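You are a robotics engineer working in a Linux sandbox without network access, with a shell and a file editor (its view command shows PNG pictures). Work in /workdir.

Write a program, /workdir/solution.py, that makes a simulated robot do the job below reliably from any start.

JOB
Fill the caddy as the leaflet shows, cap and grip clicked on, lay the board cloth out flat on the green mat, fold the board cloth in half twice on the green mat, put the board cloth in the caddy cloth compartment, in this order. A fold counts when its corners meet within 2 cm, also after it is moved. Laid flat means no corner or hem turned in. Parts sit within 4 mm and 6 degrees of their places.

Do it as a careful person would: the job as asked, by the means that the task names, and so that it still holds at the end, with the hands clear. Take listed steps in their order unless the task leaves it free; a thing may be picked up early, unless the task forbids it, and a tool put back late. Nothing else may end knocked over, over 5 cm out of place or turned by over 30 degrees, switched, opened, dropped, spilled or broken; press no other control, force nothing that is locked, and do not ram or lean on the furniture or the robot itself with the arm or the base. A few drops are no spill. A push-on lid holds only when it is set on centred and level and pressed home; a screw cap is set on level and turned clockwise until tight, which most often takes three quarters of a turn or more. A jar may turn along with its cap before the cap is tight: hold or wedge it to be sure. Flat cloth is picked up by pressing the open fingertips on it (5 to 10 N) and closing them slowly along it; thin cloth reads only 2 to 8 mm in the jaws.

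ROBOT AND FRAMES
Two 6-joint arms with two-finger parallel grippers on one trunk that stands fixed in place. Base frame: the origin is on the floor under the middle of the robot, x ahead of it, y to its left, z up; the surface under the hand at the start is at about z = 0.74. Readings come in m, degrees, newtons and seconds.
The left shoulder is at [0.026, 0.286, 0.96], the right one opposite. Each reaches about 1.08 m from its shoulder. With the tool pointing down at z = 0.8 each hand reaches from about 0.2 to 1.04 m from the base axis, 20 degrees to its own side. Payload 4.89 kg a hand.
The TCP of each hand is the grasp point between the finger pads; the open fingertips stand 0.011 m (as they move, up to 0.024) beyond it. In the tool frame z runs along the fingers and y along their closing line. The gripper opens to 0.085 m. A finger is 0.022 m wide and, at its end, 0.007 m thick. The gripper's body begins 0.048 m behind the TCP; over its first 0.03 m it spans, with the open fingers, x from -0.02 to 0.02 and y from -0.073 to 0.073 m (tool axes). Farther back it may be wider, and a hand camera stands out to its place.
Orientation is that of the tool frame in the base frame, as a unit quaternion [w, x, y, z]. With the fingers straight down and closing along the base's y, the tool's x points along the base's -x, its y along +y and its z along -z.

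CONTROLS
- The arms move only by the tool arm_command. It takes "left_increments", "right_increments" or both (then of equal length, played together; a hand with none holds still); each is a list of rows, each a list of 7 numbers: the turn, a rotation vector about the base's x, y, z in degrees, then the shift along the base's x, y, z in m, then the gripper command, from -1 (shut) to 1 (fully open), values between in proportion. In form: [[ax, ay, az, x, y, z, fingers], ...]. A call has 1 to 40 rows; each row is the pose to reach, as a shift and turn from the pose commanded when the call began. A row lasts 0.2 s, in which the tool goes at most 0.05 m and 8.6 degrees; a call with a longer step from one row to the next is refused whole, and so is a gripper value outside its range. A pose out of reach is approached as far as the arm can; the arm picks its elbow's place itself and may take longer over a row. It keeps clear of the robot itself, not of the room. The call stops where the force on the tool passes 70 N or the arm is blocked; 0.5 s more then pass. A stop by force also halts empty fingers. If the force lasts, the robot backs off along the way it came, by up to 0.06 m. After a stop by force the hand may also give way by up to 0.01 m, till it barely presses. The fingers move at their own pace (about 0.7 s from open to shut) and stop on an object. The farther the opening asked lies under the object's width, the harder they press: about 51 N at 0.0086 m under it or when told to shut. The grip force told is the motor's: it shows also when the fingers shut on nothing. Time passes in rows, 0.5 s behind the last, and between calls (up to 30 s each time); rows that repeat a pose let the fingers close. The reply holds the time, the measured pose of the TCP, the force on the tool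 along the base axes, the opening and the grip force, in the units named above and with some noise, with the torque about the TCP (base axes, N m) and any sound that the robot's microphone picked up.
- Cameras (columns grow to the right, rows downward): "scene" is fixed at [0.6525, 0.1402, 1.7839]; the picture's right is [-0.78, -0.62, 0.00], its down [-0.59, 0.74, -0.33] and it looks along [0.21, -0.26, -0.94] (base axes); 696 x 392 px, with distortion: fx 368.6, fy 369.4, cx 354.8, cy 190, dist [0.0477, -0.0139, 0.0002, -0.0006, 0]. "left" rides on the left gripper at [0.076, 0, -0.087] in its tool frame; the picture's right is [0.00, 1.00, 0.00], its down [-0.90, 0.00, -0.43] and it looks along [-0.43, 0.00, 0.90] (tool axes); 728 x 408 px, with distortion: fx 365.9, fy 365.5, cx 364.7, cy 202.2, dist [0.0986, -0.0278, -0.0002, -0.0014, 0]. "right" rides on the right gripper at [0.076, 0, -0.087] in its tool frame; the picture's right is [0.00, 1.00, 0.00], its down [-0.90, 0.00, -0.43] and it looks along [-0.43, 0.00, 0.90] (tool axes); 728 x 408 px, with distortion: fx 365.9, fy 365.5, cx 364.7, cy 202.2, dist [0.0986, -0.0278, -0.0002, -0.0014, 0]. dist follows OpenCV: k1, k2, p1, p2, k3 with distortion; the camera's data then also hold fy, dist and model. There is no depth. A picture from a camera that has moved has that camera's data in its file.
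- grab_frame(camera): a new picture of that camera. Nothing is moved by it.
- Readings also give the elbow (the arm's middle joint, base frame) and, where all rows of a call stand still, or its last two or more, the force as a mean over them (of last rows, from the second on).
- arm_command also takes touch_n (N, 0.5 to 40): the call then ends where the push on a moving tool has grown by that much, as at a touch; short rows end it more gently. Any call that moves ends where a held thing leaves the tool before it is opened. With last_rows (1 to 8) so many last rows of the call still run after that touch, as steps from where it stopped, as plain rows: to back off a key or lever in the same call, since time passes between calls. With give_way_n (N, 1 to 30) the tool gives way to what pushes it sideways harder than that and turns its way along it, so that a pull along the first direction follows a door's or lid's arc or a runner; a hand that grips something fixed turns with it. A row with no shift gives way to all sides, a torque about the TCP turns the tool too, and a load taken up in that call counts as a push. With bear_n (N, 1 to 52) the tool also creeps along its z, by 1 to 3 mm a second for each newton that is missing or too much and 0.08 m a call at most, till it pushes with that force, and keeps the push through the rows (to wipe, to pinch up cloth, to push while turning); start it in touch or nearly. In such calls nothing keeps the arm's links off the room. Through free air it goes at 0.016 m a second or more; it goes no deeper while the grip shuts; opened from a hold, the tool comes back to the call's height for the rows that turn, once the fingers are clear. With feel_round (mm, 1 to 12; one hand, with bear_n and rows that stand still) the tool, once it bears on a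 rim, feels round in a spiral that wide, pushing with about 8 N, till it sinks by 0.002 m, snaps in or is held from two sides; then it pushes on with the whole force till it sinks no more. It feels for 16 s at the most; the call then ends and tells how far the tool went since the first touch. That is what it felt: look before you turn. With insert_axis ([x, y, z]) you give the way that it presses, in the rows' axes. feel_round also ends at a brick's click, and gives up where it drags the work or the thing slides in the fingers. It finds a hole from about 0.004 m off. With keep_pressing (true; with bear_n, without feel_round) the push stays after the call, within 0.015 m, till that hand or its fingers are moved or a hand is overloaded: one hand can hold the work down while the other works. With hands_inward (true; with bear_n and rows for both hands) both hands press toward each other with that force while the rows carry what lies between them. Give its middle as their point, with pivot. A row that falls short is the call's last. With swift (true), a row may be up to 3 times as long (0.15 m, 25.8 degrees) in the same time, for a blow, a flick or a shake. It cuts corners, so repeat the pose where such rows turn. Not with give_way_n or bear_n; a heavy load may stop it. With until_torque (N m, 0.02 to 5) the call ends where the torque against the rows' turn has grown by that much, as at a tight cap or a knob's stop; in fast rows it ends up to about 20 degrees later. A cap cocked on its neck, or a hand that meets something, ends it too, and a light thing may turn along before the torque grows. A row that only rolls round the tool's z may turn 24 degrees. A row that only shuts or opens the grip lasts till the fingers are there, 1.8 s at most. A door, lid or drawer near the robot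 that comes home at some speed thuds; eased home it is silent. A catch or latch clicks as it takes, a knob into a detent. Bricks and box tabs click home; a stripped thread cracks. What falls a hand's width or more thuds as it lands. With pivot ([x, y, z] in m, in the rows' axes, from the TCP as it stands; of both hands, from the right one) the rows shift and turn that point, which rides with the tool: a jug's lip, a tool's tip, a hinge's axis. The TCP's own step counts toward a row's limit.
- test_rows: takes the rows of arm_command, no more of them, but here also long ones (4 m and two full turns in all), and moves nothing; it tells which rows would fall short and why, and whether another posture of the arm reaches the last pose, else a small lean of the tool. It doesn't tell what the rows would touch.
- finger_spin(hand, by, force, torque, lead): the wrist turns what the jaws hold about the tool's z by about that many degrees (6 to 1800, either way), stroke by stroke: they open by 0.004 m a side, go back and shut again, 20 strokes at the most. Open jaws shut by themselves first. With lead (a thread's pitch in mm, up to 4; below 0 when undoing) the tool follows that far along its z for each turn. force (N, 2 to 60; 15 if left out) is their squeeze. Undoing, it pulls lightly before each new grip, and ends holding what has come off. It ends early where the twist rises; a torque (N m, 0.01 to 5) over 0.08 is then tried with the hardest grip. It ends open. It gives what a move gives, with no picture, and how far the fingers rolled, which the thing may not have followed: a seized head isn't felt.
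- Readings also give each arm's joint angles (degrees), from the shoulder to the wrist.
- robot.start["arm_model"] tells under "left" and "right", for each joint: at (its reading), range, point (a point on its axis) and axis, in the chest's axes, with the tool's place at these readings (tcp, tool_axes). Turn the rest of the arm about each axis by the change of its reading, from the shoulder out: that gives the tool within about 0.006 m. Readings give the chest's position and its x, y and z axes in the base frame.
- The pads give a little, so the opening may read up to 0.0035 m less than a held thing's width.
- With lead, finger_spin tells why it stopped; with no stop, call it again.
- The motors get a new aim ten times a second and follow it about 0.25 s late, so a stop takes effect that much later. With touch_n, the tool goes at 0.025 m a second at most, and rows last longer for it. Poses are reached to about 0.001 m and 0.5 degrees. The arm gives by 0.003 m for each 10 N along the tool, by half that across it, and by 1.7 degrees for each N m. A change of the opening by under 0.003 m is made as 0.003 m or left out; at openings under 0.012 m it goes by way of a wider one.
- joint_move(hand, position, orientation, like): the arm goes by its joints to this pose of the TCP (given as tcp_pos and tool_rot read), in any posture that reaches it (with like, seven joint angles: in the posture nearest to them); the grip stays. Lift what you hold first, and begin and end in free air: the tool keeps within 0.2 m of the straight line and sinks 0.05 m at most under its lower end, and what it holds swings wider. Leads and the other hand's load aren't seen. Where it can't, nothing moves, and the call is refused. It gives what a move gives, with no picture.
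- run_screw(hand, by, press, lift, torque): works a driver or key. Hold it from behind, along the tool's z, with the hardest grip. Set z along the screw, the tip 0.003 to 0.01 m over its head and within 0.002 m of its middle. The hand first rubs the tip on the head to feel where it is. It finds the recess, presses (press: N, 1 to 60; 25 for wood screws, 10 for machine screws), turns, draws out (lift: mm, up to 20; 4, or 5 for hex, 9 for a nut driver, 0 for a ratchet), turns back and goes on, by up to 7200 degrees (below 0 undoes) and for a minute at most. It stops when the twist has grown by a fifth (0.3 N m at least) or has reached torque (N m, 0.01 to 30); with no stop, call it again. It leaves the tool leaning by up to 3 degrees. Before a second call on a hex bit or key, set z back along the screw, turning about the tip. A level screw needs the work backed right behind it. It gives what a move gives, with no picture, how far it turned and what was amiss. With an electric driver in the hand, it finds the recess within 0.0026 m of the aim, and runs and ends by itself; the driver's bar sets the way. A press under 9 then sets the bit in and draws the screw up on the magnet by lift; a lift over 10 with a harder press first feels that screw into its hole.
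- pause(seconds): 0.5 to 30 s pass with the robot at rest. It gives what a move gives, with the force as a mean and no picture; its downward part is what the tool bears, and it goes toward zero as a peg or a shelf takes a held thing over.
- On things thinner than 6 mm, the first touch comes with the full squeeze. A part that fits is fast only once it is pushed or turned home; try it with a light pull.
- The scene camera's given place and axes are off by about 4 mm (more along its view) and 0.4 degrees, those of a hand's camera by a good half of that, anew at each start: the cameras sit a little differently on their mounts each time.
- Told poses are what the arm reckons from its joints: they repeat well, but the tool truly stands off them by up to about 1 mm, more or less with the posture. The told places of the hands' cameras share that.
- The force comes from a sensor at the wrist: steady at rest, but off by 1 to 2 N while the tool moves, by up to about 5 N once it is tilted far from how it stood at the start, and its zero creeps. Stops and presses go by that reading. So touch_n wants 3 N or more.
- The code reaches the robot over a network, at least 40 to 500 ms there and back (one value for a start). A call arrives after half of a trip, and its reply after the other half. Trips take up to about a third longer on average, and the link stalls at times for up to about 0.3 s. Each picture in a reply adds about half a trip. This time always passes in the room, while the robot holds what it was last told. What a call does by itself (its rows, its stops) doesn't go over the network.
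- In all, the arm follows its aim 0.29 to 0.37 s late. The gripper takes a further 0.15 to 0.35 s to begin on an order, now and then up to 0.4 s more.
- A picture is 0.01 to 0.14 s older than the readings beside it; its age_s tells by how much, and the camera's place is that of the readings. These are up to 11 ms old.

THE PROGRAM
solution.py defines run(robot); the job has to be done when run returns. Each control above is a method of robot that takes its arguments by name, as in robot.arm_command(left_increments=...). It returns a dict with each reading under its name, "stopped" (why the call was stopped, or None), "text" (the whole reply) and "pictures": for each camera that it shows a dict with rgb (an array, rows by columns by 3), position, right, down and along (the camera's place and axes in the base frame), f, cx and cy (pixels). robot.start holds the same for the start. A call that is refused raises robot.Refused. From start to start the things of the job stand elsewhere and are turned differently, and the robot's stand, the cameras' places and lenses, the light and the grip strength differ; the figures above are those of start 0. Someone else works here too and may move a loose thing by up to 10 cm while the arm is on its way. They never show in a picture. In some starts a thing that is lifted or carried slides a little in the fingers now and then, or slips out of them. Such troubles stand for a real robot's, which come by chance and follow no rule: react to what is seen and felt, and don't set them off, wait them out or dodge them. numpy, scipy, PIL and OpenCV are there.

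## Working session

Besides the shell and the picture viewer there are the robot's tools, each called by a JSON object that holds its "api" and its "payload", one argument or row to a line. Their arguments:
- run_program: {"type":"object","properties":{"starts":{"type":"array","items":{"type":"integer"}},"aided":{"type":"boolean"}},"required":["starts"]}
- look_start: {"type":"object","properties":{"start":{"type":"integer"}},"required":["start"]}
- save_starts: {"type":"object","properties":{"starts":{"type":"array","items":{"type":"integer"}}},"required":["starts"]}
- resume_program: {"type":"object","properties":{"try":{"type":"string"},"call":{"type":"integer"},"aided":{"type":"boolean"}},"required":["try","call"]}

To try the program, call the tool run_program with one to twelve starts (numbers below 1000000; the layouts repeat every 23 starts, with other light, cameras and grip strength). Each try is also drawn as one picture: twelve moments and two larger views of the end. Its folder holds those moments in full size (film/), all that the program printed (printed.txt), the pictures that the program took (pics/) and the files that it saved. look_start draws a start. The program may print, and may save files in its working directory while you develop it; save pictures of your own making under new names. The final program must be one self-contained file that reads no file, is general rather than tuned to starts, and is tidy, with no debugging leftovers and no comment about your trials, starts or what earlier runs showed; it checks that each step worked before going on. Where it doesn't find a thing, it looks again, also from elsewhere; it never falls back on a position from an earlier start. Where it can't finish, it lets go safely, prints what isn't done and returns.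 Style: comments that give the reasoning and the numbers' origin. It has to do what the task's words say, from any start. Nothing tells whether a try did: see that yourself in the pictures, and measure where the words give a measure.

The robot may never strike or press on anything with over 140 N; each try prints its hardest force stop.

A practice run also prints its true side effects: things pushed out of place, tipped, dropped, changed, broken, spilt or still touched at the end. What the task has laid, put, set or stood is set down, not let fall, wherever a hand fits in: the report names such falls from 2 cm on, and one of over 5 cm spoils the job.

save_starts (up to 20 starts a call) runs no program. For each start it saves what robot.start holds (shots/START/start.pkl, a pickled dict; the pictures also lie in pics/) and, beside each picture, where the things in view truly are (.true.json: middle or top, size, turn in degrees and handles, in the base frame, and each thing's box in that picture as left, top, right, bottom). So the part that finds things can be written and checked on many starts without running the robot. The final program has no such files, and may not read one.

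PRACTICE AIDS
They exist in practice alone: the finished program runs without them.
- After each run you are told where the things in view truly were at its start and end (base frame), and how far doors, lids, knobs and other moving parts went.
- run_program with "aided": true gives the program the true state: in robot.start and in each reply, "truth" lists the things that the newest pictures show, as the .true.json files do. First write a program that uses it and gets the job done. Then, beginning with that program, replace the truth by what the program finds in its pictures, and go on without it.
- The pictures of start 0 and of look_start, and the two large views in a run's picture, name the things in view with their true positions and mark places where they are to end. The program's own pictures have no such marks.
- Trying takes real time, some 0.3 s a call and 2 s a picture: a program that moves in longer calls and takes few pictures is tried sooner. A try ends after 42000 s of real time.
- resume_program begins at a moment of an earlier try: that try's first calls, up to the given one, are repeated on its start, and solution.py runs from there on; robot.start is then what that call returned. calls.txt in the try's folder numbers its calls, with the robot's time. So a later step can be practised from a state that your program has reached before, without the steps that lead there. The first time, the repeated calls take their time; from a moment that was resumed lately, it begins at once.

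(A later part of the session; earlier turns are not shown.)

```bash
cd /workdir; cat src/c_see.py src/c_eyes.py
```

```text
# ---------------------------------------------------------------- pictures

def looks(colour, rgb):
    """Which pixels have this colour. They are scaled so that the bare table reads 1, 1, 1.

    On that scale the grip reads 1.1, 0.87, 0.24, the cloth 0.88, 0.46, 0.21, the bottle
    0.28, 0.69, 0.68, the mat 0.29, 0.46, 0.39, the caddy 0.72, 0.75, 0.8 and the pad 0.3.
    """
    total = rgb.sum(-1) + 0.05
    r, g, b = (rgb[..., k] / total for k in range(3))
    return {
        'yellow': lambda: (g - b > 0.15) & (g > 0.66 * r) & (r > g),
        'orange': lambda: (r - g > 0.12) & (g - b > 0.03) & (g < 0.68 * r),
        'red': lambda: (r - g > 0.2) & (g - b < 0.06),
        'green': lambda: (g - b > 0.13) & (g - r > 0.15),
        'blue': lambda: b - np.maximum(r, g) > 0.12,
        'teal': lambda: (b - r > 0.145) & (g - r > 0.13) & (b - g < 0.08),
        'mat': lambda: (g - r > 0.07) & (b - r < 0.16) & (g - b > 0.02) & (g - b < 0.15),
        'black': lambda: (total < 1.55) & (abs(g - r) < 0.06) & (abs(b - g) < 0.06),
        'ink': lambda: total < 1.9,
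        'grey': lambda: (total > 1.2) & (b - r > 0.018) & (b - r < 0.08) & (abs(2 * g - r - b) < 0.04),
    }[colour]()


def tint(colour, rgb):
    """How much of the colour there is: 0 for any grey, about 1 for the thing that has it."""
    r, g, b = np.moveaxis(rgb, -1, 0) / (rgb.sum(-1) + 0.05)
    return {'yellow': (np.minimum(r, g) - b) / 0.23, 'teal': (np.minimum(g, b) - r) / 0.2,
            'red': (r - np.maximum(g, b)) / 0.45, 'green': (g - np.maximum(r, b)) / 0.2,
            'blue': (b - np.maximum(r, g)) / 0.35, 'mat': (g - r) / 0.16}[colour]


def border(colour, inside, outside):
    """Whether a step from one colour to the next can be the border of a thing of that colour."""
    if colour == 'mark':    # a hole or a dot, in the caddy's plain top
        return (inside.min(-1) < 0.8 * outside.min(-1)) & (outside.min(-1) > 0.7 * outside.max(-1))
    if colour == 'black':   # also against the mat, and against the caddy's shaded walls
        return (looks('ink', inside) & (inside.min(-1) > 0.7 * inside.max(-1))
                & ((outside.sum(-1) > 1.3 * inside.sum(-1)) | looks('mat', outside)))
    # Glossy sides, seen at a glance, keep only a third of their colour.
    return (tint(colour, inside) > 0.27) & (tint(colour, outside) < 0.55 * tint(colour, inside))


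class Picture:
    """A camera's picture. `mount` is that camera's error: three shifts, three turns."""

    def __init__(self, data, mount, hand=None):
        self.data, self.mount = data, mount
        self.axes = np.stack([data['right'], data['down'], data['along']], 1)
        rgb = cv2.GaussianBlur(data['rgb'].astype(np.float32), (0, 0), 0.7)
        plain = rgb[rgb.min(2) > 0.7 * rgb.max(2)]
        level = plain.sum(1)
        low, high = np.percentile(level, [65, 92])
        self.rgb = rgb / np.median(plain[(level >= low) & (level <= high)], 0)
        self.size = np.array(rgb.shape[1::-1])
        self.free = np.ones(rgb.shape[:2], np.uint8)    # not covered by the hand's own fingers
        if hand:
            p, R, gap = hand
            for side in (-1, 1):
                pad = grid([-0.012, 0.012], [gap / 2 - 0.001, gap / 2 + 0.009], [tip(gap) + 0.001, -0.02])
                link = np.vstack([grid([-0.013, 0.013], [gap / 2 - 0.001, gap / 2 + 0.019], [tip(gap) - 0.022]),
                                  grid([-0.021, 0.021], [gap / 2 - 0.008, gap / 2 + 0.02], [tip(gap) - 0.04]),
                                  grid([-0.021, 0.021], [gap / 2 - 0.02, 0.075], [-0.06])])
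                for points in (pad, link):
                    self.cover(self.free, p + points * [1, side, 1] @ R.T)

    @property
    def eye(self):
        return self.data['position'] + self.axes @ self.mount[:3]

    def rays(self, X, nudge=0):
        """Points in the camera's own frame."""
        mount = self.mount + nudge
        return ((X - self.data['position']) @ self.axes - mount[:3]) @ turn(mount[3:])

    def project(self, X, nudge=0):
        d = self.rays(np.asarray(X, float), nudge)
        x, y = (d[..., k] / np.maximum(d[..., 2], 1e-3) for k in (0, 1))
        k1, k2, p1, p2, _ = self.data['dist']
        r2 = np.minimum(x * x + y * y, 2.)    # the lens's formula turns back outside the picture
        k = 1 + r2 * (k1 + r2 * k2)
        u = x * k + 2 * p1 * x * y + p2 * (r2 + 2 * np.minimum(x * x, 2))
        v = y * k + 2 * p2 * x * y + p1 * (r2 + 2 * np.minimum(y * y, 2))
        return np.stack([self.data['f'] * u + self.data['cx'],
                         self.data['fy'] * v + self.data['cy']], -1).clip(-3000, 3000)

    def cover(self, mask, X):
        cv2.fillConvexPoly(mask, cv2.convexHull(self.project(X).round().astype(np.int32)), 0)

    def sample(self, uv, image=None):
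        uv = uv.astype(np.float32)
        return cv2.remap(self.rgb if image is None else image, uv[..., 0], uv[..., 1], cv2.INTER_LINEAR)

    def outline(self, thing, points, colour, reach, free):
        """Points of a convex piece's outline, their normals, and how far off the picture has them."""
        d = self.rays(thing.place(points))
        if d[:, 2].min() < 0.02:
            return None
        flat = self.data['f'] * d[:, :2] / d[:, 2:]
        a = cv2.convexHull(flat.astype(np.float32), returnPoints=False)[:, 0]
        b = np.roll(a, -1)
        ends = np.cumsum(norm(flat[b] - flat[a]))
        along = np.arange(0.5, ends[-1], 3.)
        k = np.searchsorted(ends, along)
        share = 1 - (ends[k] - along) / norm(flat[b] - flat[a])[k]
        local = points[a[k]] + share[:, None] * (points[b[k]] - points[a[k]])
        normal = unit(flat[b] - flat[a])[k] @ [[0, -1], [1, 0]]
        uv = self.project(thing.place(local))
        shown = self.sample(uv[:, None] + normal[:, None] * [[-3], [3]], free).min(1) > 0
        clear = local[:, 2] >= max(thing.sunk, thing.shape.foot if thing.shape and thing.R[2, 2] > 0.99 else -1)
        for low, high in thing.shape.printed if thing.shape else ():
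            clear &= (local[:, 2] < low) | (local[:, 2] > high)
        shown &= clear
        if not shown.any():
            return None
        local, normal, uv = local[shown], normal[shown], uv[shown]
        t = np.arange(-reach - 2, reach + 2.1, 0.5)
        rgb = self.sample(uv[:, None] + normal[:, None] * t[:, None])
        step = norm(rgb[:, 6:-2] - rgb[:, 2:-6])
        t = t[4:-4]
        score = step * border(colour, rgb[:, :-8], rgb[:, 8:]) * np.exp(-0.5 * (t / reach) ** 2)
        # The edge lies at the middle of the steepest stretch.
        near = abs(t - t[score.argmax(1)][:, None]) < 1.6
        weight = near * np.maximum(step - 0.5 * (step * near).max(1, keepdims=True), 0) + 1e-9
        offset = (weight * t).sum(1) / weight.sum(1)
        found = score.max(1) > 0.015
        if colour == 'black':   # a line of shadow is dark as well, but only for a pixel or two
            found &= border(colour, *self.sample(uv[:, None] + normal[:, None] * (offset[:, None] + [-6, 2])[..., None]).swapaxes(0, 1))
        return local, normal, np.where(found, offset, np.nan), shown.sum() / clear.sum()


# How far a fit may move a thing from its first guess: three shifts, three turns.
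STANDING = (0.05, 0.05, 1e-5, 0.005, 0.005, 20)
LYING = (0.05, 0.05, 0.003, 0.5, 0.5, 20)           # on the table, the mat or the caddy's floor
ANY_WAY = (0.05, 0.05, 0.02, 20, 20, 20)
IN_HAND = (0.0003, 0.0003, 0.01, 0.2, 0.2, 0.2)     # what slides, slides down


def fit(thing, pictures, freedom, others=(), reaches=(8, 5, 3, 2.5), calibrate=False):
    """Move a thing until its outline lies on the pictures' edges.

    `others` may hide it. With `calibrate` the camera's mount is fitted too. The result has
    `match`, the share of its outline in view that lies on an edge, and `views`, the sum over
    the pictures and its pieces of the share that is in view.
    """
    frees = []
    for picture in pictures:
        frees.append(picture.free.copy())
        for other in [*others, *thing.carried()]:
            if other.hides(thing, picture.eye):
                picture.cover(frees[-1], other.place(other.shape.outline))
        for bottle in (other for other in [thing, *others] if other.name == 'bottle'):
            picture.cover(frees[-1], bottle.place(BOTTLE_NECK))
    # The mounts are off by some 2.5 mm and 0.25 degrees.
    sigma = np.array([*freedom, *([0.003] * 3 + [0.3] * 3 if calibrate else [])])
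    nudges = np.diag(np.tile([1e-4] * 3 + [0.05] * 3, len(sigma) // 6))
    total = np.zeros(len(sigma))
    for reach in reaches:
        slopes, offsets, views = [], [], []
        for picture, free in zip(pictures, frees):
            found = [picture.outline(thing, points, colour, reach, free) for points, colour in thing.pieces()]
            found = [f for f in found if f is not None]
            if found:
                local, normal, offset = (np.concatenate([f[k] for f in found]) for k in range(3))
                uv = picture.project(thing.place(local))
                slopes.append(np.stack([
                    ((picture.project(thing.moved(n[:6]).place(local), n[6:] if calibrate else 0) - uv)
                     * normal).sum(1) / n.sum() for n in nudges], 1))
                offsets.append(offset)
                views.append(sum(f[3] for f in found))
        if not offsets:
            return thing.rated(0, 0)
        J, r = np.vstack(slopes), np.concatenate(offsets)
        count, J, r = len(r), J[~np.isnan(r)], r[~np.isnan(r)]
        step = np.zeros(len(sigma))
        for scale in np.array([1, 0.5, 0.3, 0.3]) * reach:
            weight = 0.5 / (1 + ((r - J @ step) / scale) ** 2) ** 2
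            step = np.linalg.solve(J.T * weight @ J + np.diag(sigma ** -2.),
                                   J.T @ (weight * r) - total / sigma ** 2)
        thing, total = thing.moved(step[:6]), total + step
        if calibrate:
            pictures[0].mount += step[6:]
    # Shadows and the gap round a seated part add some 0.7 mm to the picture's own blur.
    slack = 0.55 * reach + 0.0007 * pictures[-1].data['f'] / norm(thing.p - pictures[-1].eye)
    return thing.rated(np.sum(abs(r - J @ step) < slack) / count, sum(views))


class Plan:
    """A grid over the table, on which pictures are laid as seen from straight above."""

    def __init__(self, low, high, cell):
        self.low, self.cell = np.array(low[:2], float), cell
        xs, ys = (np.arange(low[k], high[k], cell) for k in (0, 1))
        self.xy = grid(xs, ys).reshape(len(xs), len(ys), 2)

    def where(self, picture, z):
        return picture.project(np.dstack([self.xy, np.full(self.xy.shape[:2], z)]))

    def votes(self, pictures, colour, z):
        """For each cell, the share of the pictures that has the colour at this height."""
        yes, shown = 0, 0
        for picture in pictures:
            uv = self.where(picture, z)
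            free = picture.sample(uv, picture.free) > 0
            yes, shown = yes + (looks(colour, picture.sample(uv)) & free), shown + 1. * free
        return (yes / np.maximum(shown, 1)).astype(np.float32)

    def read(self, image, xy):
        """The image's values at these places."""
        index = np.clip(((xy - self.low) / self.cell).round().astype(int), 0, np.array(image.shape) - 1)
        return image[index[..., 0], index[..., 1]]

    def blur(self, image, width):
        return cv2.GaussianBlur(np.float32(image), (0, 0), width / self.cell)

    def disc(self, radius):
        size = 2 * round(radius / self.cell) + 1
        return cv2.getStructuringElement(cv2.MORPH_ELLIPSE, (size, size))

    def peaks(self, score, count, apart):
        top = (score == cv2.dilate(score, self.disc(apart))) & (score > 0.3 * score.max()) & (score > 0)
        return self.xy[top][np.argsort(-score[top])[:count]]

    def patches(self, mask, least, bridge):
        """The cells of each patch of at least that area, the largest first. Gaps are bridged."""
        mask = cv2.morphologyEx(np.uint8(mask), cv2.MORPH_CLOSE, self.disc(bridge / 2))
        _, labels, stats, _ = cv2.connectedComponentsWithStats(mask)
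        areas = stats[1:, cv2.CC_STAT_AREA] * self.cell ** 2
        return [self.xy[labels == k + 1] for k in np.argsort(-areas) if areas[k] >= least]


def rectangle(xy):
    """The middle of the smallest rectangle round these points, and its long side's bearing."""
    corners = cv2.boxPoints(cv2.minAreaRect(xy.astype(np.float32)))
    return corners.mean(0), bearing(max(corners[1:3] - corners[:2], key=norm))
# ---------------------------------------------------------------- finding things

PARK = {LEFT: (np.array([0.55, 0.55, 1.02]), tool()), RIGHT: (np.array([0.55, -0.45, 1.02]), tool())}
TABLE_EDGE = 0.585
FOUND = 0.6     # true outlines match to 0.75 or more, wrong ones to 0.5 at the most


def sight(hand, target, spin, distance):
    """The pose whose camera looks at the target from as nearly above as the arm can reach."""
    away = unit((target - BASE[hand]) * [1, 1, 0])
    for slant in range(0, 51, 5):
        swing = turn(slant * np.cross(away, UP))
        R = swing @ tool(spin, -20)     # the target shows above the fingers
        p = target + distance * swing @ UP - R @ CAMERA
        if in_reach(hand, p, R):
            break
    return p, R


def caddy_guesses(pictures, plan):
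    """Its grey gives the caddy within 2 cm; the pattern of holes and dots does the rest."""
    grey = plan.votes(pictures, 'grey', TABLE + CADDY_TOP)
    smooth = plan.blur(grey, 0.002)
    marks = np.array([mark.mean(0)[:2] for mark in CADDY_MARKS])
    between = np.vstack([marks[:8] + [0.018, 0], marks[:4] + [0, 0.016],
                         ring(0.026, 0, *BOTTLE_HOLE[:2], count=8)[:, :2]])
    shifts = np.arange(-0.024, 0.025, 0.003)
    for patch in plan.patches(grey > 0.5, 0.02, 0.025)[:2]:
        middle, along = rectangle(patch)
        for yaw in (along - 90, along + 90):
            poses = grid(shifts, shifts, np.arange(-9, 10, 1.5)) + [*middle, yaw]
            turned = rz(poses[:, 2])[:, :2, :2].transpose(0, 2, 1)
            score = (plan.read(smooth, poses[:, None, :2] + between @ turned).mean(1)
                     - plan.read(smooth, poses[:, None, :2] + marks @ turned).mean(1))
            for pose in poses[np.argsort(-score)[[0, 5, 20]]]:
                yield Thing('caddy', at(pose, TABLE + 0.001), rz(pose[2]))  # partly on the 2 mm mat


def part_guesses(name, pictures, plan):
    """Rough poses for a part, standing or lying, from where the pictures have its colour."""
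    shape = SHAPES[name]
    radius, top = shape.width / 2, shape.outline[:, 2].max()
    if shape.plain:
        # Pictures from different sides agree on the colour only where the part stands.
        votes = np.mean([plan.votes(pictures, shape.colour, TABLE + z) for z in shape.plain], 0)
        for xy in plan.peaks(plan.blur(votes, 0.6 * radius) - plan.blur(votes, 2 * radius), 6, 0.008):
            yield (Thing(name, at(xy, TABLE + RACK_FLOOR), sunk=RACK_TOP - 0.003) if name in PENS
                   else Thing(name, at(xy, TABLE)))
    mask = plan.votes(pictures, shape.colour, TABLE + (top if shape.length else radius)) > 0.5
    if shape.length:    # thin dark walls and shadows must not be taken for a piece of it
        mask = cv2.morphologyEx(np.uint8(mask), cv2.MORPH_OPEN, plan.disc(0.012))
    for patch in plan.patches(mask, 0.3 * shape.width * (shape.length or top), 0.012)[:5]:
        middle, along = rectangle(patch)
        if shape.length:
            yield Thing(name, at(middle, TABLE), rz(along))
        else:
            for R in rz([along, along + 180]) @ ry(90):
                yield Thing(name, at(middle, TABLE + radius) - R[:, 2] * top / 2, R)


def cap_first(pen, pictures):
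    """A fallen pen's outline fits either way round; its white ring tells which."""
    other = pen.posed(pen.place([0, 0, pen.shape.height]), pen.R @ rx(180)).rated(pen.match, pen.views)

    def whiteness(thing):
        band = thing.place(ring(0.003, PEN_BAND, count=6))[None]
        return sum(picture.sample(picture.project(band)).min(-1).min() for picture in pictures)

    return max(pen, other, key=whiteness)


class Eyes:
    """Keeps track of where things are. The kit is seen with the right hand's camera."""

    def __init__(self, arms):
        self.arms = arms
        self.mounts = {camera: np.zeros(6) for camera in (*HANDS, 'scene')}
        self.things = {}    # the caddy and the loose parts
        self.load = None    # what the right hand holds, in the tool's frame
        self.fixed = np.empty((0, 4))   # balls for the pens' rack and the leaflet
        self.mat = self.dots = None

    def snap(self, camera):
        arms = self.arms
        hand = (*arms.pose(camera), arms.opening(camera)) if camera in HANDS else None
        return Picture(arms.picture(camera), self.mounts[camera], hand)

    def look(self, hand, target, spin, distance):
        self.arms.travel(hand, sight(hand, target, spin, distance))
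        return self.snap(hand)

    def around(self, hand, target, distance, spins=(-70, 0, 70), aside=0.):
        """Pictures of a spot from several sides, beginning with the side that is nearest."""
        if posture(hand, *self.arms.pose(hand))[1] * posture(hand, *sight(hand, target, spins[-1], distance))[1] > 0:
            spins = spins[::-1]
        return [self.look(hand, target + at(aside * heading(spin), 0), spin, distance) for spin in spins]

    def everything(self, *skip):
        things = list(self.things.values())
        if 'caddy' in self.things:
            things += self.things['caddy'].carried()
        return [thing for thing in things if thing.name not in skip]

    def obstacles(self, *skip):
        return np.vstack([self.fixed, *(thing.balls() for thing in self.everything(*skip))])

    def fit(self, thing, pictures, freedom=STANDING, **options):
        others = list(self.things.values()) if thing.name == 'caddy' else self.everything()
        if self.load and len(pictures) == 1:
            others.append(self.load.out_of(*self.arms.pose(RIGHT)))
        return fit(thing, pictures, freedom, others, **options)

    def on_mat(self, p, margin):
        return (abs((p - self.mat.p) @ self.mat.R)[..., :2] < MAT_HALF + margin).all(-1)

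    # ---- searching

    def kit_plan(self):
        return Plan([TABLE_EDGE, self.mat.p[1] - 0.9], [1.22, self.mat.p[1] + 0.25], 0.003)

    def sweep(self):
        """Overlapping pictures of the table from the mat's middle to its right end."""
        return [self.look(RIGHT, np.array([0.87, self.mat.p[1] + y, TABLE]), spin, 0.39) for y, spin in
                [(-0.68, 90), (-0.5, 90), (-0.32, 90), (-0.14, 90), (-0.14, -90), (-0.42, -90)]]

    def search(self, name, pictures, plan, also=(), reaches=(10, 6, 3, 2.5)):
        """The pose that explains the pictures best, or None."""
        if name == 'caddy':
            contents = self.things[name].contents if name in self.things else ()
            guesses = [Thing(name, guess.p, guess.R, contents=contents) for guess in caddy_guesses(pictures, plan)]
        else:
            taken = [thing.balls() for thing in self.everything(name, 'caddy')]
            guesses = [guess for guess in part_guesses(name, pictures, plan)
                       if all(room_between(guess.balls(), balls) > -0.012 for balls in taken)] + [*also]

        def worth(thing):
            return thing.match * min(thing.views / 1.2, 1) ** 0.5

        fits = sorted((self.fit(guess, pictures, STANDING if guess.upright else LYING, reaches=reaches)
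                       for guess in guesses), key=worth)
        if fits and name != 'caddy' and worth(fits[-1]) < 0.8:     # it may lean on something
            # On the caddy's wall, that lifts its middle by 0.02 and tips it by 20 degrees.
            leaning = [self.fit(guess.moved(np.array([0, 0, 0.02 * abs(way), *(20 * way * guess.across)])),
                                pictures, ANY_WAY, reaches=(14, 10, 6, 4, 3, 2.5))
                       for guess in fits[-3:] for way in (0, -1, 1)]
            fits += [thing for thing in sorted(leaning, key=worth) if worth(thing) > worth(fits[-1]) + 0.12]
        dbg('  search', name, ['%.2f/%.1f' % (f.match, f.views) for f in fits[::-1][:4]], fits[-1].p if fits else None, fits[-1].R[2, 2] if fits else None)  #DBG
        if not fits or worth(fits[-1]) < FOUND:
            return None
        best = fits[-1]
        return cap_first(best, pictures) if name in PENS and not best.upright else best

    def find(self, name, also=()):
        """Look for a thing where it was, then all over the kit's side of the table."""
        found = None
        if name in self.things:
            spot = self.things[name].place([0, 0.1, 0] if name == 'caddy' else [0, 0, 0])
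            pictures = self.around(RIGHT, at(spot, TABLE + 0.02), 0.36, aside=0.06)
            found = self.search(name, pictures, self.kit_plan(), also)
        found = found or self.search(name, self.sweep(), self.kit_plan(), also)
        if not found:
            raise Trouble(f'the {name} is nowhere to be seen')
        self.things[name] = found
        self.audit(name)  #DBG
        return found

    def check(self, name, picture):
        """Whether the picture has a thing about where it was; if so, its place is brought up to date."""
        before = self.things[name]
        now = self.fit(before, [picture], reaches=(10, 6, 3, 2.5))
        dbg('  check', name, 'match %.2f views %.2f' % (now.match, now.views), ((now.p - before.p) * 1000).round(1), '%.1f' % wrap(now.yaw - before.yaw))  #DBG
        if now.views < (2.5 if name == 'caddy' else 0.3):
            return True     # too little of it is in view to say otherwise
        if now.match >= FOUND:
            self.things[name] = now
        self.audit(name)  #DBG
        return now.match >= FOUND

    def audit(self, name, thing=None, tag='audit'):  #DBG
        thing = thing or self.things[name]; key = {'caddy': 'caddy', 'pad': 'pad', 'grip': 'grip', 'bottle': 'bottle', 'cap': 'cap'}.get(name, 'pen')  #DBG
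        c = thing.place([0, 0, 0.018 if name == 'caddy' else 0.0115 if name == 'pad' else thing.shape.height / 2])  #DBG
        t = min((t for t in self.arms.truth or () if t['name'].endswith(key) and 'centre' in t), key=lambda t: norm(t['centre'] - c), default=None)  #DBG
        if t: e = c - t['centre']; dbg('   ', tag, name, 'err', (e * 1000).round(1), 'tilt', t['tilt'], 'yaw %.1f' % wrap(thing.yaw - t['yaw'], 180) if key in ('caddy', 'pad', 'grip') else '', 'BAD' if norm(e) > 0.003 else '')  #DBG

    # ---- the first look

    def find_mat(self, scene):
        plan = Plan([TABLE_EDGE, -0.5], [1.2, 0.8], 0.003)
        patches = plan.patches(plan.votes([scene], 'mat', MAT_Z) > 0.5, 0.03, 0.01)
        if not patches:
            raise Trouble('the mat is nowhere to be seen')
        # The caddy may hide much of its right side, so the guess goes by the left and far edges.
        corner = np.percentile(patches[0], 99.5, axis=0)
        self.mat = fit(Thing('mat', at(corner - MAT_HALF, MAT_Z)), [scene], STANDING)

    def find_leaflet(self, scene):
        """Its print gives the line on which the leaflet stands; from there it leans back by 35 degrees."""
        plan = Plan(self.mat.p[:2] + [MAT_HALF[0] + 0.01, -0.7], [1.3, self.mat.p[1] + 0.4], 0.004)
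        for thing in self.everything():
            balls = thing.balls()[:, None]
            scene.cover(scene.free, np.vstack(balls[..., :3] + (balls[..., 3:] + 0.015) * ring(1, 0, count=8)))
        ink = plan.votes([scene], 'ink', TABLE)
        for patch in plan.patches(cv2.dilate(ink, plan.disc(0.035)), 0.03, 0.01)[:1]:
            xy = patch[plan.read(ink, patch) > 0]
            # Of the lines that touch the print from in front, the foot is the nearest to its middle.
            R = min(rz(np.arange(-20, 21)), key=lambda R: -np.percentile((xy - xy.mean(0)) @ R[:2, 0], 1))
            depth, along = (xy @ R[:2, :2]).T
            foot = np.percentile(depth, 1) - 0.015
            span = along[depth < foot + 0.11]
            y, z = grid(np.arange(span.min() - 0.02, span.max() + 0.03, 0.03), np.arange(0.01, 0.27, 0.03)).T
            centres = np.c_[foot + 0.02 + 0.7 * z, y, TABLE + z] @ R.T
            self.fixed = np.vstack([self.fixed, np.c_[centres, np.full(len(z), 0.02)]])

    def read_dots(self, pictures):
        """Which pen goes into which hole."""
        spots = self.things['caddy'].place(DOTS)[None]
        votes = np.array([sum(looks(SHAPES[pen].colour, picture.sample(picture.project(spots)))[0]
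                              & (picture.sample(picture.project(spots), picture.free)[0] > 0)
                              for picture in pictures) for pen in PENS])
        self.dots = [PENS[k] for k in linear_sum_assignment(-votes.T)[1]]

    def survey(self):
        self.arms.go(PARK, hold=1)
        scene = self.snap('scene')
        self.find_mat(scene)
        pictures, plan = self.sweep(), self.kit_plan()
        caddy = self.search('caddy', pictures, plan, reaches=(10, 6, 5)) or self.find('caddy')
        # Close-ups of the holes from three sides tell how the camera sits on its mount.
        pictures += self.around(RIGHT, caddy.place([0, 0.11, CADDY_TOP]), 0.25, (-90, 0, 90))
        self.things['caddy'] = fit(caddy, pictures, STANDING, reaches=(8, 5, 3, 2.5, 2.5), calibrate=True)
        self.read_dots(pictures)
        # Things of a colour of their own come first; they then rule out wrong guesses for the others.
        parts = ('grip', *PENS[1:], 'pad', 'bottle', PENS[0], 'cap')
        for name in parts:
            found = self.search(name, pictures, plan)
            if found:
                self.things[name] = found
        for name in parts:
            self.things[name] = self.fit(self.things[name], pictures) if name in self.things else self.find(name)
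        feet = np.array([self.things[pen].p[:2] for pen in PENS])
        middle, along = rectangle(feet)
        reach = norm(feet - middle).max() + 0.009
        rack = [[*(middle + t * heading(along)), TABLE + 0.015, 0.019] for t in np.linspace(-reach, reach, 13)]
        self.fixed = np.array(rack)
        self.find_leaflet(scene)
```

```bash
cd /workdir; cat src/d_kit.py src/t_kit.py; cat dev/build.sh
```

```text
# ---------------------------------------------------------------- filling the caddy

CLEAR_Z = TABLE + 0.155   # the pens, tallest on the table, reach up 0.14
UNDER = {'grip': 'pad', 'cap': 'bottle'}    # what clicks onto what
AMPLE = 0.012             # room beyond this is not worth a more awkward pose


def choose(hand, P, R, cost, gap, balls, load=None, between=np.empty((0, 4))):
    """The best of these hand poses, and a straight way from it up above everything.

    `load` is a held Thing in the tool's frame, `between` the balls of what is to come between
    the jaws. Returns (index, way up, room) or None.
    """
    index = np.flatnonzero(in_reach(hand, P, R) & (lowest(P, R, gap) > TABLE + 0.0015))
    if not len(index):
        return None
    balls = balls[norm(balls[:, :2] - P[:, :2].mean(0)) < 0.3]
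    index = index[np.argsort(cost[index])][:4000]
    room = np.concatenate([clearance(hand, P[part], R[part], gap, balls)
                           for part in np.array_split(index, len(index) // 400 + 1)])

    def price(k, room):
        return cost[k] + 8000 * np.maximum(AMPLE - room, 0)

    best = None
    slants = grid([0, -0.015, -0.035, -0.06, -0.1], [0, -0.03, 0.03, -0.08, 0.08])
    shares = np.linspace(0.12, 1, 8)
    for j in np.argsort(price(index, room))[:40]:
        k = index[j]
        if best and price(k, room[j]) >= best[0]:
            break
        carried = np.empty((0, 4))
        if load is not None:
            carried = load.out_of(P[k], R[k]).balls()
        bottom = min([lowest(P[k], R[k], gap), *(carried[:, 2] - carried[:, 3])])
        for slant in slants:
            way = at(slant, max(CLEAR_Z - bottom, 0.03))
            path, same = P[k] + shares[:, None] * way, np.repeat(R[k][None], len(shares), 0)
            if not in_reach(hand, path, same).all():
                continue
            free = min(room[j], clearance(hand, path, same, gap, balls).min(),
                       clearance(hand, path, same, gap, between).min() * 2)
            if load is not None:
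                free = min(free, *(0.006 + room_between(carried + [*(share * way), 0], balls)
                                   for share in shares[1:]))
            total = price(k, free) + 60 * norm(slant)
            if best is None or total < best[0]:
                best = (total, k, way, free)
    return best[1:] if best else None


class Slipped(Exception):
    """The part is no longer in the jaws."""


class Kit:
    """Puts the parts into the caddy with the right hand."""

    def __init__(self, arms, eyes):
        self.arms, self.eyes = arms, eyes
        self.things = eyes.things

    def travel(self, pose, gap):
        """Go to a pose above everything, from another such pose."""
        self.arms.gap[RIGHT] = gap
        self.arms.travel(RIGHT, pose)

    def carry(self, *poses, **options):
        """Move with the load, and make sure that it is still there."""
        arms, load = self.arms, self.eyes.load
        done = arms.move(RIGHT, *poses, **options)
        self.things[load.name] = load.out_of(*arms.pose(RIGHT))
        # The jaws are asked to go 7 mm under its width, and only get there without it.
        if arms.opening(RIGHT) < load.shape.width - 0.005 or 'left the tool' in arms.last['text']:
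            raise Slipped
        return done

    def rise(self):
        """Open a little, and go straight up until the hand is above everything."""
        arms = self.arms
        self.eyes.load = None
        arms.grip({RIGHT: min(arms.gap[RIGHT] + 0.017, OPEN)}, hold=1)
        p, R = arms.pose(RIGHT)
        found = choose(RIGHT, p[None], R[None], np.zeros(1), arms.gap[RIGHT], self.eyes.fixed)
        arms.move(RIGHT, (p + (found[1] if found else [-0.05, 0, 0.15]), R), step=0.03)

    # ---- taking

    def grasps(self, part):
        """Hand poses that take a part, their costs, the opening, and which hold it squarely."""
        shape = part.shape
        if shape.length:
            # The jaws close across a box; it comes round to them if they are a little askew.
            spin, lean, roll, flip, back = grid(
                np.arange(-30, 31, 6), np.arange(-54, 55, 3), [0, -8, 8], [0, 180], [0, 0.02, -0.02, 0.035, -0.035]).T
            gap, cost = shape.width + 0.022, abs(spin) + 300 * abs(back) + 0.3 * abs(lean)
            square = (spin == 0) & (roll == 0) & (back == 0)
        else:
            spin, lean, roll, flip = grid(
                np.arange(-180, 180, 5), np.arange(0, 61, 3), [0, -8, 8, -16, 16], [0, 180]).T
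            # What has fallen over is taken half way between, so that the hand can stand it up.
            gap, cost = shape.width + 0.014, 0.3 * abs(lean - (0 if part.upright else 42))
            square, back = (roll == 0) & (part.upright or bool(shape.grip_z)), 0 * spin
        R = tool(spin, lean, roll) @ rz(flip)
        # The pads' middle, 5 mm beyond the TCP, goes on the part's axis.
        P = -0.005 * R[:, :, 2] * [1, 1, 0] + back[:, None] * [1, 0, 0]
        if shape.grip_z:
            P[:, 2] = shape.grip_z
        else:
            # Low parts are held by their upper part, so that the fingers clear their seat.
            slope = tip(shape.width) * R[:, 2, 2] - 0.011 * abs(R[:, 2, 0])
            P[:, 2] = np.where(square & (abs(lean) < 25), 0.0065, 0.003) - slope + gap / 2 * abs(R[:, 2, 1])
        P, R = part.place(P), part.R @ R
        if not part.upright:
            floor = part.place(shape.outline)[:, 2].min()
            P[:, 2] += np.maximum(floor + 0.002 - lowest(P, R, shape.width), 0)
            cost = cost + 100 * abs(R[:, 2, 1])     # both fingers have to get down beside it
        return P, R, cost + abs(roll) + 15 * ~square + 0.02 * abs(posture(RIGHT, P, R)[1]), gap, square

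    def plan_take(self, part):
        """The hand's pose and opening, its way up, the room it has, and if it holds squarely."""
        P, R, cost, gap, square = self.grasps(part)
        if part.name in PENS:
            cost = cost + 30 * (R[:, 2, 2] < -0.97)   # a lean of 14 degrees reaches every hole
        balls = self.eyes.obstacles(part.name)
        found = choose(RIGHT, P, R, cost, gap, balls, between=part.balls())
        if found is None:
            return None
        k = found[0]
        found = choose(RIGHT, P[[k]], R[[k]], cost[[k]], gap, balls, part.into(P[k], R[k]), part.balls()) or found
        return P[k], R[k], gap, found[1], found[2], square[k]

    def approach(self, name):
        """Bring the open hand to just above a part, looking twice that it is still there."""
        arms, eyes = self.arms, self.eyes
        for _ in range(5):
            part = self.things[name]
            plan = self.plan_take(part)
            if plan is None or plan[4] < 0.001:
                raise Trouble(f'there is no room to take the {name}')
            p, R, gap, way, room, square = plan
            dbg('take', name, part.p, 'lean %.0f' % np.degrees(np.arccos(-R[2, 2])), 'roll %.0f' % posture(RIGHT, p, R)[1], way, room, square)  #DBG
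            self.travel((p + way, R), gap)
            grasp = (p - part.middle, R)
            for share in (0.3, None):
                seen = eyes.check(name, eyes.snap(RIGHT))
                now = self.things[name]
                if not seen or norm(now.p - part.p) > 0.006:
                    break
                swing = rz(wrap(now.yaw - part.yaw) if part.shape.length else 0)
                p, R = now.middle + swing @ grasp[0], swing @ grasp[1]
                if share is None:
                    return p, R, way, square
                arms.move(RIGHT, (p + share * way, R), step=0.035, hold=1)
            dbg('MOVED', name, seen, loud=True)  #DBG
            arms.move(RIGHT, (p + way, R))
            if not seen:
                eyes.find(name)
        raise Trouble(f'the {name} does not keep still')

    def take(self, name):
        """Grip a part and lift it clear. True if it sits squarely in the jaws."""
        arms = self.arms
        p, R, way, square = self.approach(name)
        part = self.things[name]
        arms.move(RIGHT, (p + 0.02 * unit(way), R), step=0.03)
        arms.move(RIGHT, (p, R), touch_n=6)
        dbg('  at', arms.pos(RIGHT) - p, arms.force(RIGHT))  #DBG
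        if norm(arms.pos(RIGHT) - p) > 0.004:
            raise Slipped   # a finger has landed on something
        arms.grip({RIGHT: part.shape.width - 0.007}, rows=2, hold=2)
        dbg('  held', arms.opening(RIGHT), arms.last['right_grasp_force'], arms.force(RIGHT), arms.pos(RIGHT) - p)  #DBG
        p, R = arms.pose(RIGHT)
        self.eyes.load = load = Thing(name, part.p, part.R).into(p, R)
        if abs(arms.opening(RIGHT) - part.shape.width + 0.001) > 0.004:
            raise Slipped
        load.p[1] -= load.middle[1] if square else 0    # the jaws have centred it
        first = 0.032 if part.sunk > 0.02 else 0.004    # straight up out of a hole
        self.carry((p + first * UP, R), (p + way, R), step=0.03)
        return square

    def check_load(self, picture):
        """Allow for a part that has slid down in the jaws. False if it has come askew."""
        pose = self.arms.pose(RIGHT)
        held = self.eyes.load.out_of(*pose)
        now = max((fit(held.moved(np.array([0, 0, -slid, 0, 0, 0])), [picture], IN_HAND)
                   for slid in (0, 0.004, 0.009)), key=lambda thing: round(thing.match, 1))
        dbg('  load', held.name, 'match %.2f views %.2f' % (now.match, now.views), ((now.p - held.p) * 1000).round(1))  #DBG
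        self.eyes.audit(held.name, held, 'inhand')  #DBG
        if now.match >= FOUND and abs(now.p[2] - held.p[2]) > 0.003:
            self.eyes.load = now.into(*pose)
        return now.match >= 0.5 or now.views < 0.1

    # ---- putting

    def plan_put(self, goal, skip=()):
        """The hand pose that holds the load at its goal, and the way down to it."""
        load = self.eyes.load
        turns = np.array([0., 180.]) if load.shape.length else np.arange(0., 360., 5)
        R = goal.R @ rz(turns) @ load.R.T
        P = goal.p - R @ load.p
        cost = 0.05 * abs(posture(RIGHT, P, R)[1] - posture(RIGHT, *self.arms.pose(RIGHT))[1])
        balls = self.eyes.obstacles(load.name, *skip)
        found = choose(RIGHT, P, R, cost, load.shape.width + 0.01, balls, load)
        if found is None or found[2] < 0.002:
            return None
        return P[found[0]], R[found[0]], found[1]

    def let_go(self, way):
        arms = self.arms
        arms.grip({RIGHT: self.eyes.load.shape.width + 0.01}, hold=1)
        self.eyes.load = None
        p = arms.pos(RIGHT)
        arms.move(RIGHT, (p + 0.015 * UP, None), (p + way, None), step=0.03, hold=1)

    def free_spot(self, name):
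        spots = grid(np.arange(0.66, 0.87, 0.02), self.eyes.mat.p[1] - np.arange(0.2, 0.8, 0.02), [TABLE])
        balls = self.eyes.obstacles(name)
        free = (norm(spots[:, None, :2] - balls[:, :2]) - balls[:, 3]).min(1)
        caddy = self.things['caddy']
        free[(abs((spots - caddy.p) @ caddy.R)[:, :2] < CADDY_HALF).all(1)] = 0
        free[self.eyes.on_mat(spots, 0.07)] = 0
        return spots[np.argmax(np.minimum(free, 0.13) - 0.05 * norm(spots - [0.78, -0.4, TABLE]))]

    def set_down(self):
        """Stand the held part on a free spot nearby, to take it again more squarely."""
        load = self.eyes.load
        goal = Thing(load.name, self.free_spot(load.name), rz(load.out_of(*self.arms.pose(RIGHT)).yaw))
        plan = self.plan_put(goal)
        if plan is None:
            raise Trouble(f'there is no room to set the {load.name} down')
        p, R, way = plan
        self.carry((p + way, R))
        self.carry((p + 0.025 * UP, R), step=0.035)
        self.carry((p - 0.01 * UP, R), touch_n=3)
        dbg('  set down', load.name, goal.p, self.arms.pos(RIGHT) - p)  #DBG
        self.let_go(way)
        self.things[load.name] = goal

    def seat(self, name):
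        """Where a part belongs, and how deep it sinks on its way there."""
        caddy = self.things['caddy']
        level = rz(caddy.yaw)
        if name in UNDER:
            under = next(thing for thing in caddy.carried() if thing.name == UNDER[name])
            height, depth = (0.0145, 0.009) if name == 'grip' else (0.091, 0.025)
            return Thing(name, under.p + height * UP, rz(under.yaw)), depth
        spot = (RECESS if name == 'pad' else BOTTLE_HOLE if name == 'bottle'
                else PEN_HOLES[self.eyes.dots.index(name)])
        depth = CADDY_TOP - spot[2]
        return Thing(name, caddy.place(at(spot, CADDY_TOP)) - depth * UP, level, sunk=depth + 0.002), depth

    def press(self):
        """Bear straight down, harder and harder, until a snap is heard; it may take 45 N."""
        arms = self.arms
        for force in (20, 36, 52):
            if not self.snapped():
                arms.send({RIGHT: [arms.pose(RIGHT)] * 6}, bear_n=force, insert_axis=[0, 0, -1])
                dbg('  press', force, arms.pos(RIGHT), arms.force(RIGHT), arms.opening(RIGHT))  #DBG

    def snapped(self):
        """A part snaps as it goes home, and pops if it is pulled off again."""
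        return self.arms.heard.rfind('snap') > self.arms.heard.rfind('pop')

    def press_on_top(self, name):
        """Press a part home with the shut fingertips, for want of a snap while it was held."""
        arms, part = self.arms, self.things[name]
        R = arms.rot(RIGHT)
        p = part.place([0, 0, part.shape.height]) - tip(0) * R[:, 2]
        self.travel((at(p, max(p[2] + 0.03, arms.pos(RIGHT)[2])), R), 0)
        arms.move(RIGHT, (p + 0.015 * UP, R))
        arms.move(RIGHT, (p - 0.006 * UP, R), touch_n=6)
        self.press()
        arms.travel(RIGHT, (at(p, CLEAR_Z + 0.03), R))
        arms.grip({RIGHT: OPEN})

    def insert(self):
        """Put the held part into its seat. False if the hand cannot get there as it holds it."""
        arms, eyes = self.arms, self.eyes
        name = eyes.load.name
        skip = ('caddy', UNDER.get(name))
        for _ in range(4):
            plan = self.plan_put(self.seat(name)[0], skip)
            if plan is None:
                return False
            p, R, way = plan
            dbg('put', name, p, 'roll %.0f' % posture(RIGHT, p, R)[1], way)  #DBG
            caddy = self.things['caddy']
            aside = -0.04 * caddy.R[:, 1] if eyes.load.shape.length else 0   # a box would hide the holes
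            self.carry((p + way + aside, R), hold=1)
            picture = eyes.snap(RIGHT)
            if not self.check_load(picture):
                return False
            if not eyes.check('caddy', picture):
                eyes.find('caddy')
            elif norm(self.things['caddy'].p - caddy.p) < 0.006:
                # A second look from close by leaves the least of the camera's error.
                goal, depth = self.seat(name)
                above = min((R for R in self.turned_like(goal, R)), key=lambda Q: norm(turn_of(Q @ R.T)))
                p, R = goal.p - above @ eyes.load.p, above
                self.carry((p + way, R), (p + (depth + 0.025) * UP, R), step=0.03, hold=1)
                if eyes.check('caddy', eyes.snap(RIGHT)) and norm(self.seat(name)[0].p - goal.p) < 0.004:
                    break
                self.carry((p + way, R))
                eyes.find('caddy')
            dbg('MOVED caddy', loud=True)  #DBG
        else:
            raise Trouble('the caddy does not keep still')
        goal, depth = self.seat(name)
        p = goal.p - R @ eyes.load.p
        arms.heard = ''
        self.carry((p + (depth + 0.008) * UP, R), step=0.02)
        self.carry((p - 0.004 * UP, R), touch_n=4, hold=1)
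        dbg('  touch', name, arms.pos(RIGHT) - p, arms.force(RIGHT))  #DBG
        high = arms.pos(RIGHT)[2] - p[2]
        if name == 'pad' and high > 0.002:
            self.tap_round(p, R, high)
        elif high > max(0.004, min(depth - 0.004, 0.007)):   # it stands on a rim
            arms.send({RIGHT: [arms.pose(RIGHT)] * 3}, bear_n=8, feel_round=3, insert_axis=[0, 0, -1])
            dbg('  felt', name, arms.pos(RIGHT) - p, arms.force(RIGHT), arms.opening(RIGHT))  #DBG
        if name in UNDER:
            arms.grip({RIGHT: 0}, hold=1)   # the hardest grip, or the jaws slide down the part
            self.press()
            dbg('  CLICK', name, self.snapped(), arms.pos(RIGHT) - p, loud=not self.snapped())  #DBG
        else:
            arms.shift(RIGHT, arms.force(RIGHT) * 0.0003)   # the arm gives 0.3 mm a newton
        self.let_go(way)
        self.things[name] = goal
        return True

    def tap_round(self, p, R, high):
        """Try the pad a little to each side until it sinks; felt round, it would drag the caddy.

        The recess is 5 mm deep and leaves it 1 to 1.2 mm a side.
        """
        sides = grid([0, -1, 1], [0, -1, 1])[[1, 2, 3, 6, 4, 5, 7, 8]]
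        for side in [*(0.0015 * sides), *(0.003 * sides[:4]), (0, 0)]:
            q = p + self.things['caddy'].R @ at(side, 0)
            self.carry((at(self.arms.pos(RIGHT), p[2] + high + 0.003), R), (q + (high + 0.003) * UP, R))
            self.carry((q - 0.004 * UP, R), touch_n=4, hold=1)
            dbg('  tap', side, self.arms.pos(RIGHT) - p, loud=True)  #DBG
            if self.arms.pos(RIGHT)[2] - p[2] < high - 0.0025:
                break

    def turned_like(self, goal, R):
        """The hand's orientations near R that hold the load as its goal lies."""
        load = self.eyes.load
        return goal.R @ rz([0, 180]) @ load.R.T if load.shape.length else [R]

    def in_place(self, name):
        """Whether a part sits in its seat; from then on the caddy carries it."""
        part, goal, caddy = self.things[name], self.seat(name)[0], self.things['caddy']
        askew = abs(wrap(part.yaw - goal.yaw, 180)) if part.shape.length else 0
        # All but the pad are held to a millimetre by their holes, if they are in them at all.
        if norm(part.p - goal.p) > (0.003 if name == 'pad' else 0.007) or part.R[2, 2] < np.cos(np.radians(5)) or askew > 5:
            return False
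        if name in UNDER and not self.snapped():
            dbg('NO SNAP', name, loud=True)  #DBG
            self.press_on_top(name)
            if not self.snapped():
                raise Trouble(f'the {name} does not click on')
        del self.things[name]
        caddy.contents = (*caddy.contents, goal.into(caddy.p, caddy.R))
        return True

    def fit(self, name):
        eyes = self.eyes
        self.arms.heard = ''
        for _ in range(7):
            try:
                if not (self.take(name) and self.insert()):
                    self.set_down()
                    continue
                picture = eyes.snap(RIGHT)
                if eyes.check(name, picture) and eyes.check('caddy', picture) and self.in_place(name):
                    return
                dbg('NOT IN PLACE', name, loud=True)  #DBG
            except Slipped:
                dbg('SLIPPED', name, self.arms.last['time'], self.arms.pos(RIGHT), loud=True)  #DBG
                self.rise()
            eyes.find(name, also=[self.seat(name)[0]])
            dbg('   found', name, self.things[name].p, self.things[name].R[2, 2], loud=True)  #DBG
            if self.in_place(name):
                return
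        raise Trouble(f'the {name} is not in its place')

    # ---- the caddy

    def slide_caddy(self, stops):
        """Hold the compartment's wall and slide the caddy through these (x, y, yaw)."""
        arms, eyes, caddy = self.arms, self.eyes, self.things['caddy']
        holds = [(caddy.place([x, y, 0.037]), spin) for x, y, spin in
                 [(-0.1025, -0.02, 90), (0.1025, -0.02, 90), (-0.1025, -0.09, 90), (0.1025, -0.09, 90),
                  (0, -0.1535, 0)]]
        P = np.array([p for p, _ in holds for _ in range(14)])
        R = np.array([tool(caddy.yaw + spin + flip, lean) for _, spin in holds
                      for flip in (0, 180) for lean in (0, -10, 10, -20, 20, -30, 30)])
        cost = 100 * (1 + R[:, 2, 2]) + 30 * norm(P - caddy.p)
        poses, start = [], np.array([*caddy.p[:2], caddy.yaw])
        for stop in stops:
            stop = np.array([*stop[:2], start[2] + wrap(stop[2] - start[2])])
            count = int(max(norm(stop[:2] - start[:2]) / 0.02, abs(stop[2] - start[2]) / 6)) + 1
            poses += [start + (stop - start) * k / count for k in range(1, count + 1)]
            start = stop
        moved = [(at(s, caddy.p[2]) + (P - caddy.p) @ rz(s[2] - caddy.yaw).T, rz(s[2] - caddy.yaw) @ R)
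                 for s in poses]
        rolls = np.array([posture(RIGHT, *pose)[1] for pose in [(P, R), *moved]])
        fine = np.all([in_reach(RIGHT, *pose) for pose in moved], 0) & (abs(np.diff(rolls, axis=0)).max(0) < 90)
        found = fine.any() and choose(RIGHT, P[fine], R[fine], cost[fine], 0.03, eyes.obstacles('caddy'))
        if not found:
            raise Trouble('there is no hold on the caddy')
        k, way = np.flatnonzero(fine)[found[0]], found[1]
        self.travel((P[k] + way, R[k]), 0.03)
        arms.move(RIGHT, (P[k] + 0.03 * UP, R[k]), step=0.035)
        held = arms.move(RIGHT, (P[k], R[k]), touch_n=6)
        if held:
            arms.grip({RIGHT: 0}, rows=2, hold=2)
            dbg('wall', arms.opening(RIGHT), arms.force(RIGHT), arms.pos(RIGHT) - P[k])  #DBG
            # The wall is 5 mm thick, and pulls sideways only if it is not where it was seen.
            held = 0.002 < arms.opening(RIGHT) < 0.007
        if held:
            arms.send({RIGHT: [(p[k], r[k]) for p, r in moved + moved[-1:]]})
            dbg('slid', arms.force(RIGHT), arms.torque(RIGHT))  #DBG
            self.things['caddy'] = caddy.into(P[k], R[k]).out_of(*arms.pose(RIGHT))
        arms.grip({RIGHT: 0.03}, hold=1)
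        p = arms.pos(RIGHT)
        arms.move(RIGHT, (p + 0.03 * UP, None), (p + [-0.02, 0, 0.155], None))
        self.see_caddy()

    def see_caddy(self):
        """Look at the block from the compartment's side, where the pens hide least of it."""
        caddy = self.things['caddy']
        self.arms.gap[RIGHT] = OPEN
        picture = self.eyes.look(RIGHT, caddy.place([0, 0.12, CADDY_TOP]), np.clip(wrap(caddy.yaw + 90), -90, 90), 0.3)
        if not self.eyes.check('caddy', picture):
            self.eyes.find('caddy')

    def draw_caddy_near(self):
        """Slide the caddy, past the loose parts, until an upright hand reaches its block."""
        caddy = self.things['caddy']
        others = self.eyes.obstacles('caddy', *(thing.name for thing in caddy.contents))
        now = min(room_between(caddy.balls(), others), 0.012) - 0.002
        best = None
        for by in grid(np.arange(-0.16, 0.01, 0.02), np.arange(-0.1, 0.11, 0.02), [0]):
            far = [norm((caddy.place(spot) + by - BASE[RIGHT])[:2]) - limit for spot, limit in
                   [(RECESS, 0.87), (BOTTLE_HOLE, 0.87), (PEN_HOLES[0], 0.935), (PEN_HOLES[3], 0.935)]]
            cost = norm(by) + 10 * max(0, *far)
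            # Its middle stays well on the table.
            if caddy.p[0] + by[0] > 0.7 and (best is None or cost < best[0]) and all(
                    room_between(caddy.balls() + [*(by * share), 0], others) > now
                    for share in (0.25, 0.5, 0.75, 1)):
                best = (cost, by)
        if best and norm(best[1]) > 0.005:
            self.slide_caddy([(*(caddy.p + best[1])[:2], caddy.yaw)])

    def fill(self):
        self.draw_caddy_near()
        order = ['pad', 'grip', 'bottle', 'cap', *self.eyes.dots]
        while order:
            name = order[0]
            plan = self.plan_take(self.things[name])
            if plan is None or plan[4] < 0.004:
                # Pens that box a part in have to go first.
                name = min((pen for pen in order if pen in PENS), default=name,
                           key=lambda pen: norm(self.things[pen].p - self.things[name].p))
                dbg('boxed in', order[0], loud=True)  #DBG
            self.fit(name)
            order.remove(name)

    def park_caddy(self):
        """Slide the caddy off the mat and turn its compartment toward the robot."""
        y = self.eyes.mat.p[1]
        goal, free = (0.755, y - 0.295, -90), (0.73, y - 0.365)     # there it can turn without touching
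        for _ in range(5):
            caddy = self.things['caddy']
            off = wrap(goal[2] - caddy.yaw)
            if norm(caddy.p[:2] - goal[:2]) < 0.008 and abs(off) < 2.5:
                return
            yaw = caddy.yaw + np.clip(off, -100, 100)   # the wrist cannot follow a half turn
            stops = [(free[0], caddy.p[1], caddy.yaw), (*free, caddy.yaw), (*free, yaw)] if abs(off) > 6 else [
                (goal[0], caddy.p[1], yaw)]
            self.slide_caddy(stops + [goal] * int(abs(off) <= 100))
        raise Trouble('the caddy is not off the mat')
def run(robot):
    arms = Arms(robot); eyes = Eyes(arms); kit = Kit(arms, eyes)
    try:
        eyes.survey(); kit.fill(); kit.park_caddy()
        print('DONE')
    except Trouble as e:
        print('TROUBLE', e)
    arms.move(RIGHT, PARK[RIGHT])
#!/bin/bash
# build.sh files... -> solution.py
cd /workdir/src; for f in "$@"; do cat $f; echo; echo; done > ../solution.py; python3 -m py_compile ../solution.py && wc -l ../solution.py
```

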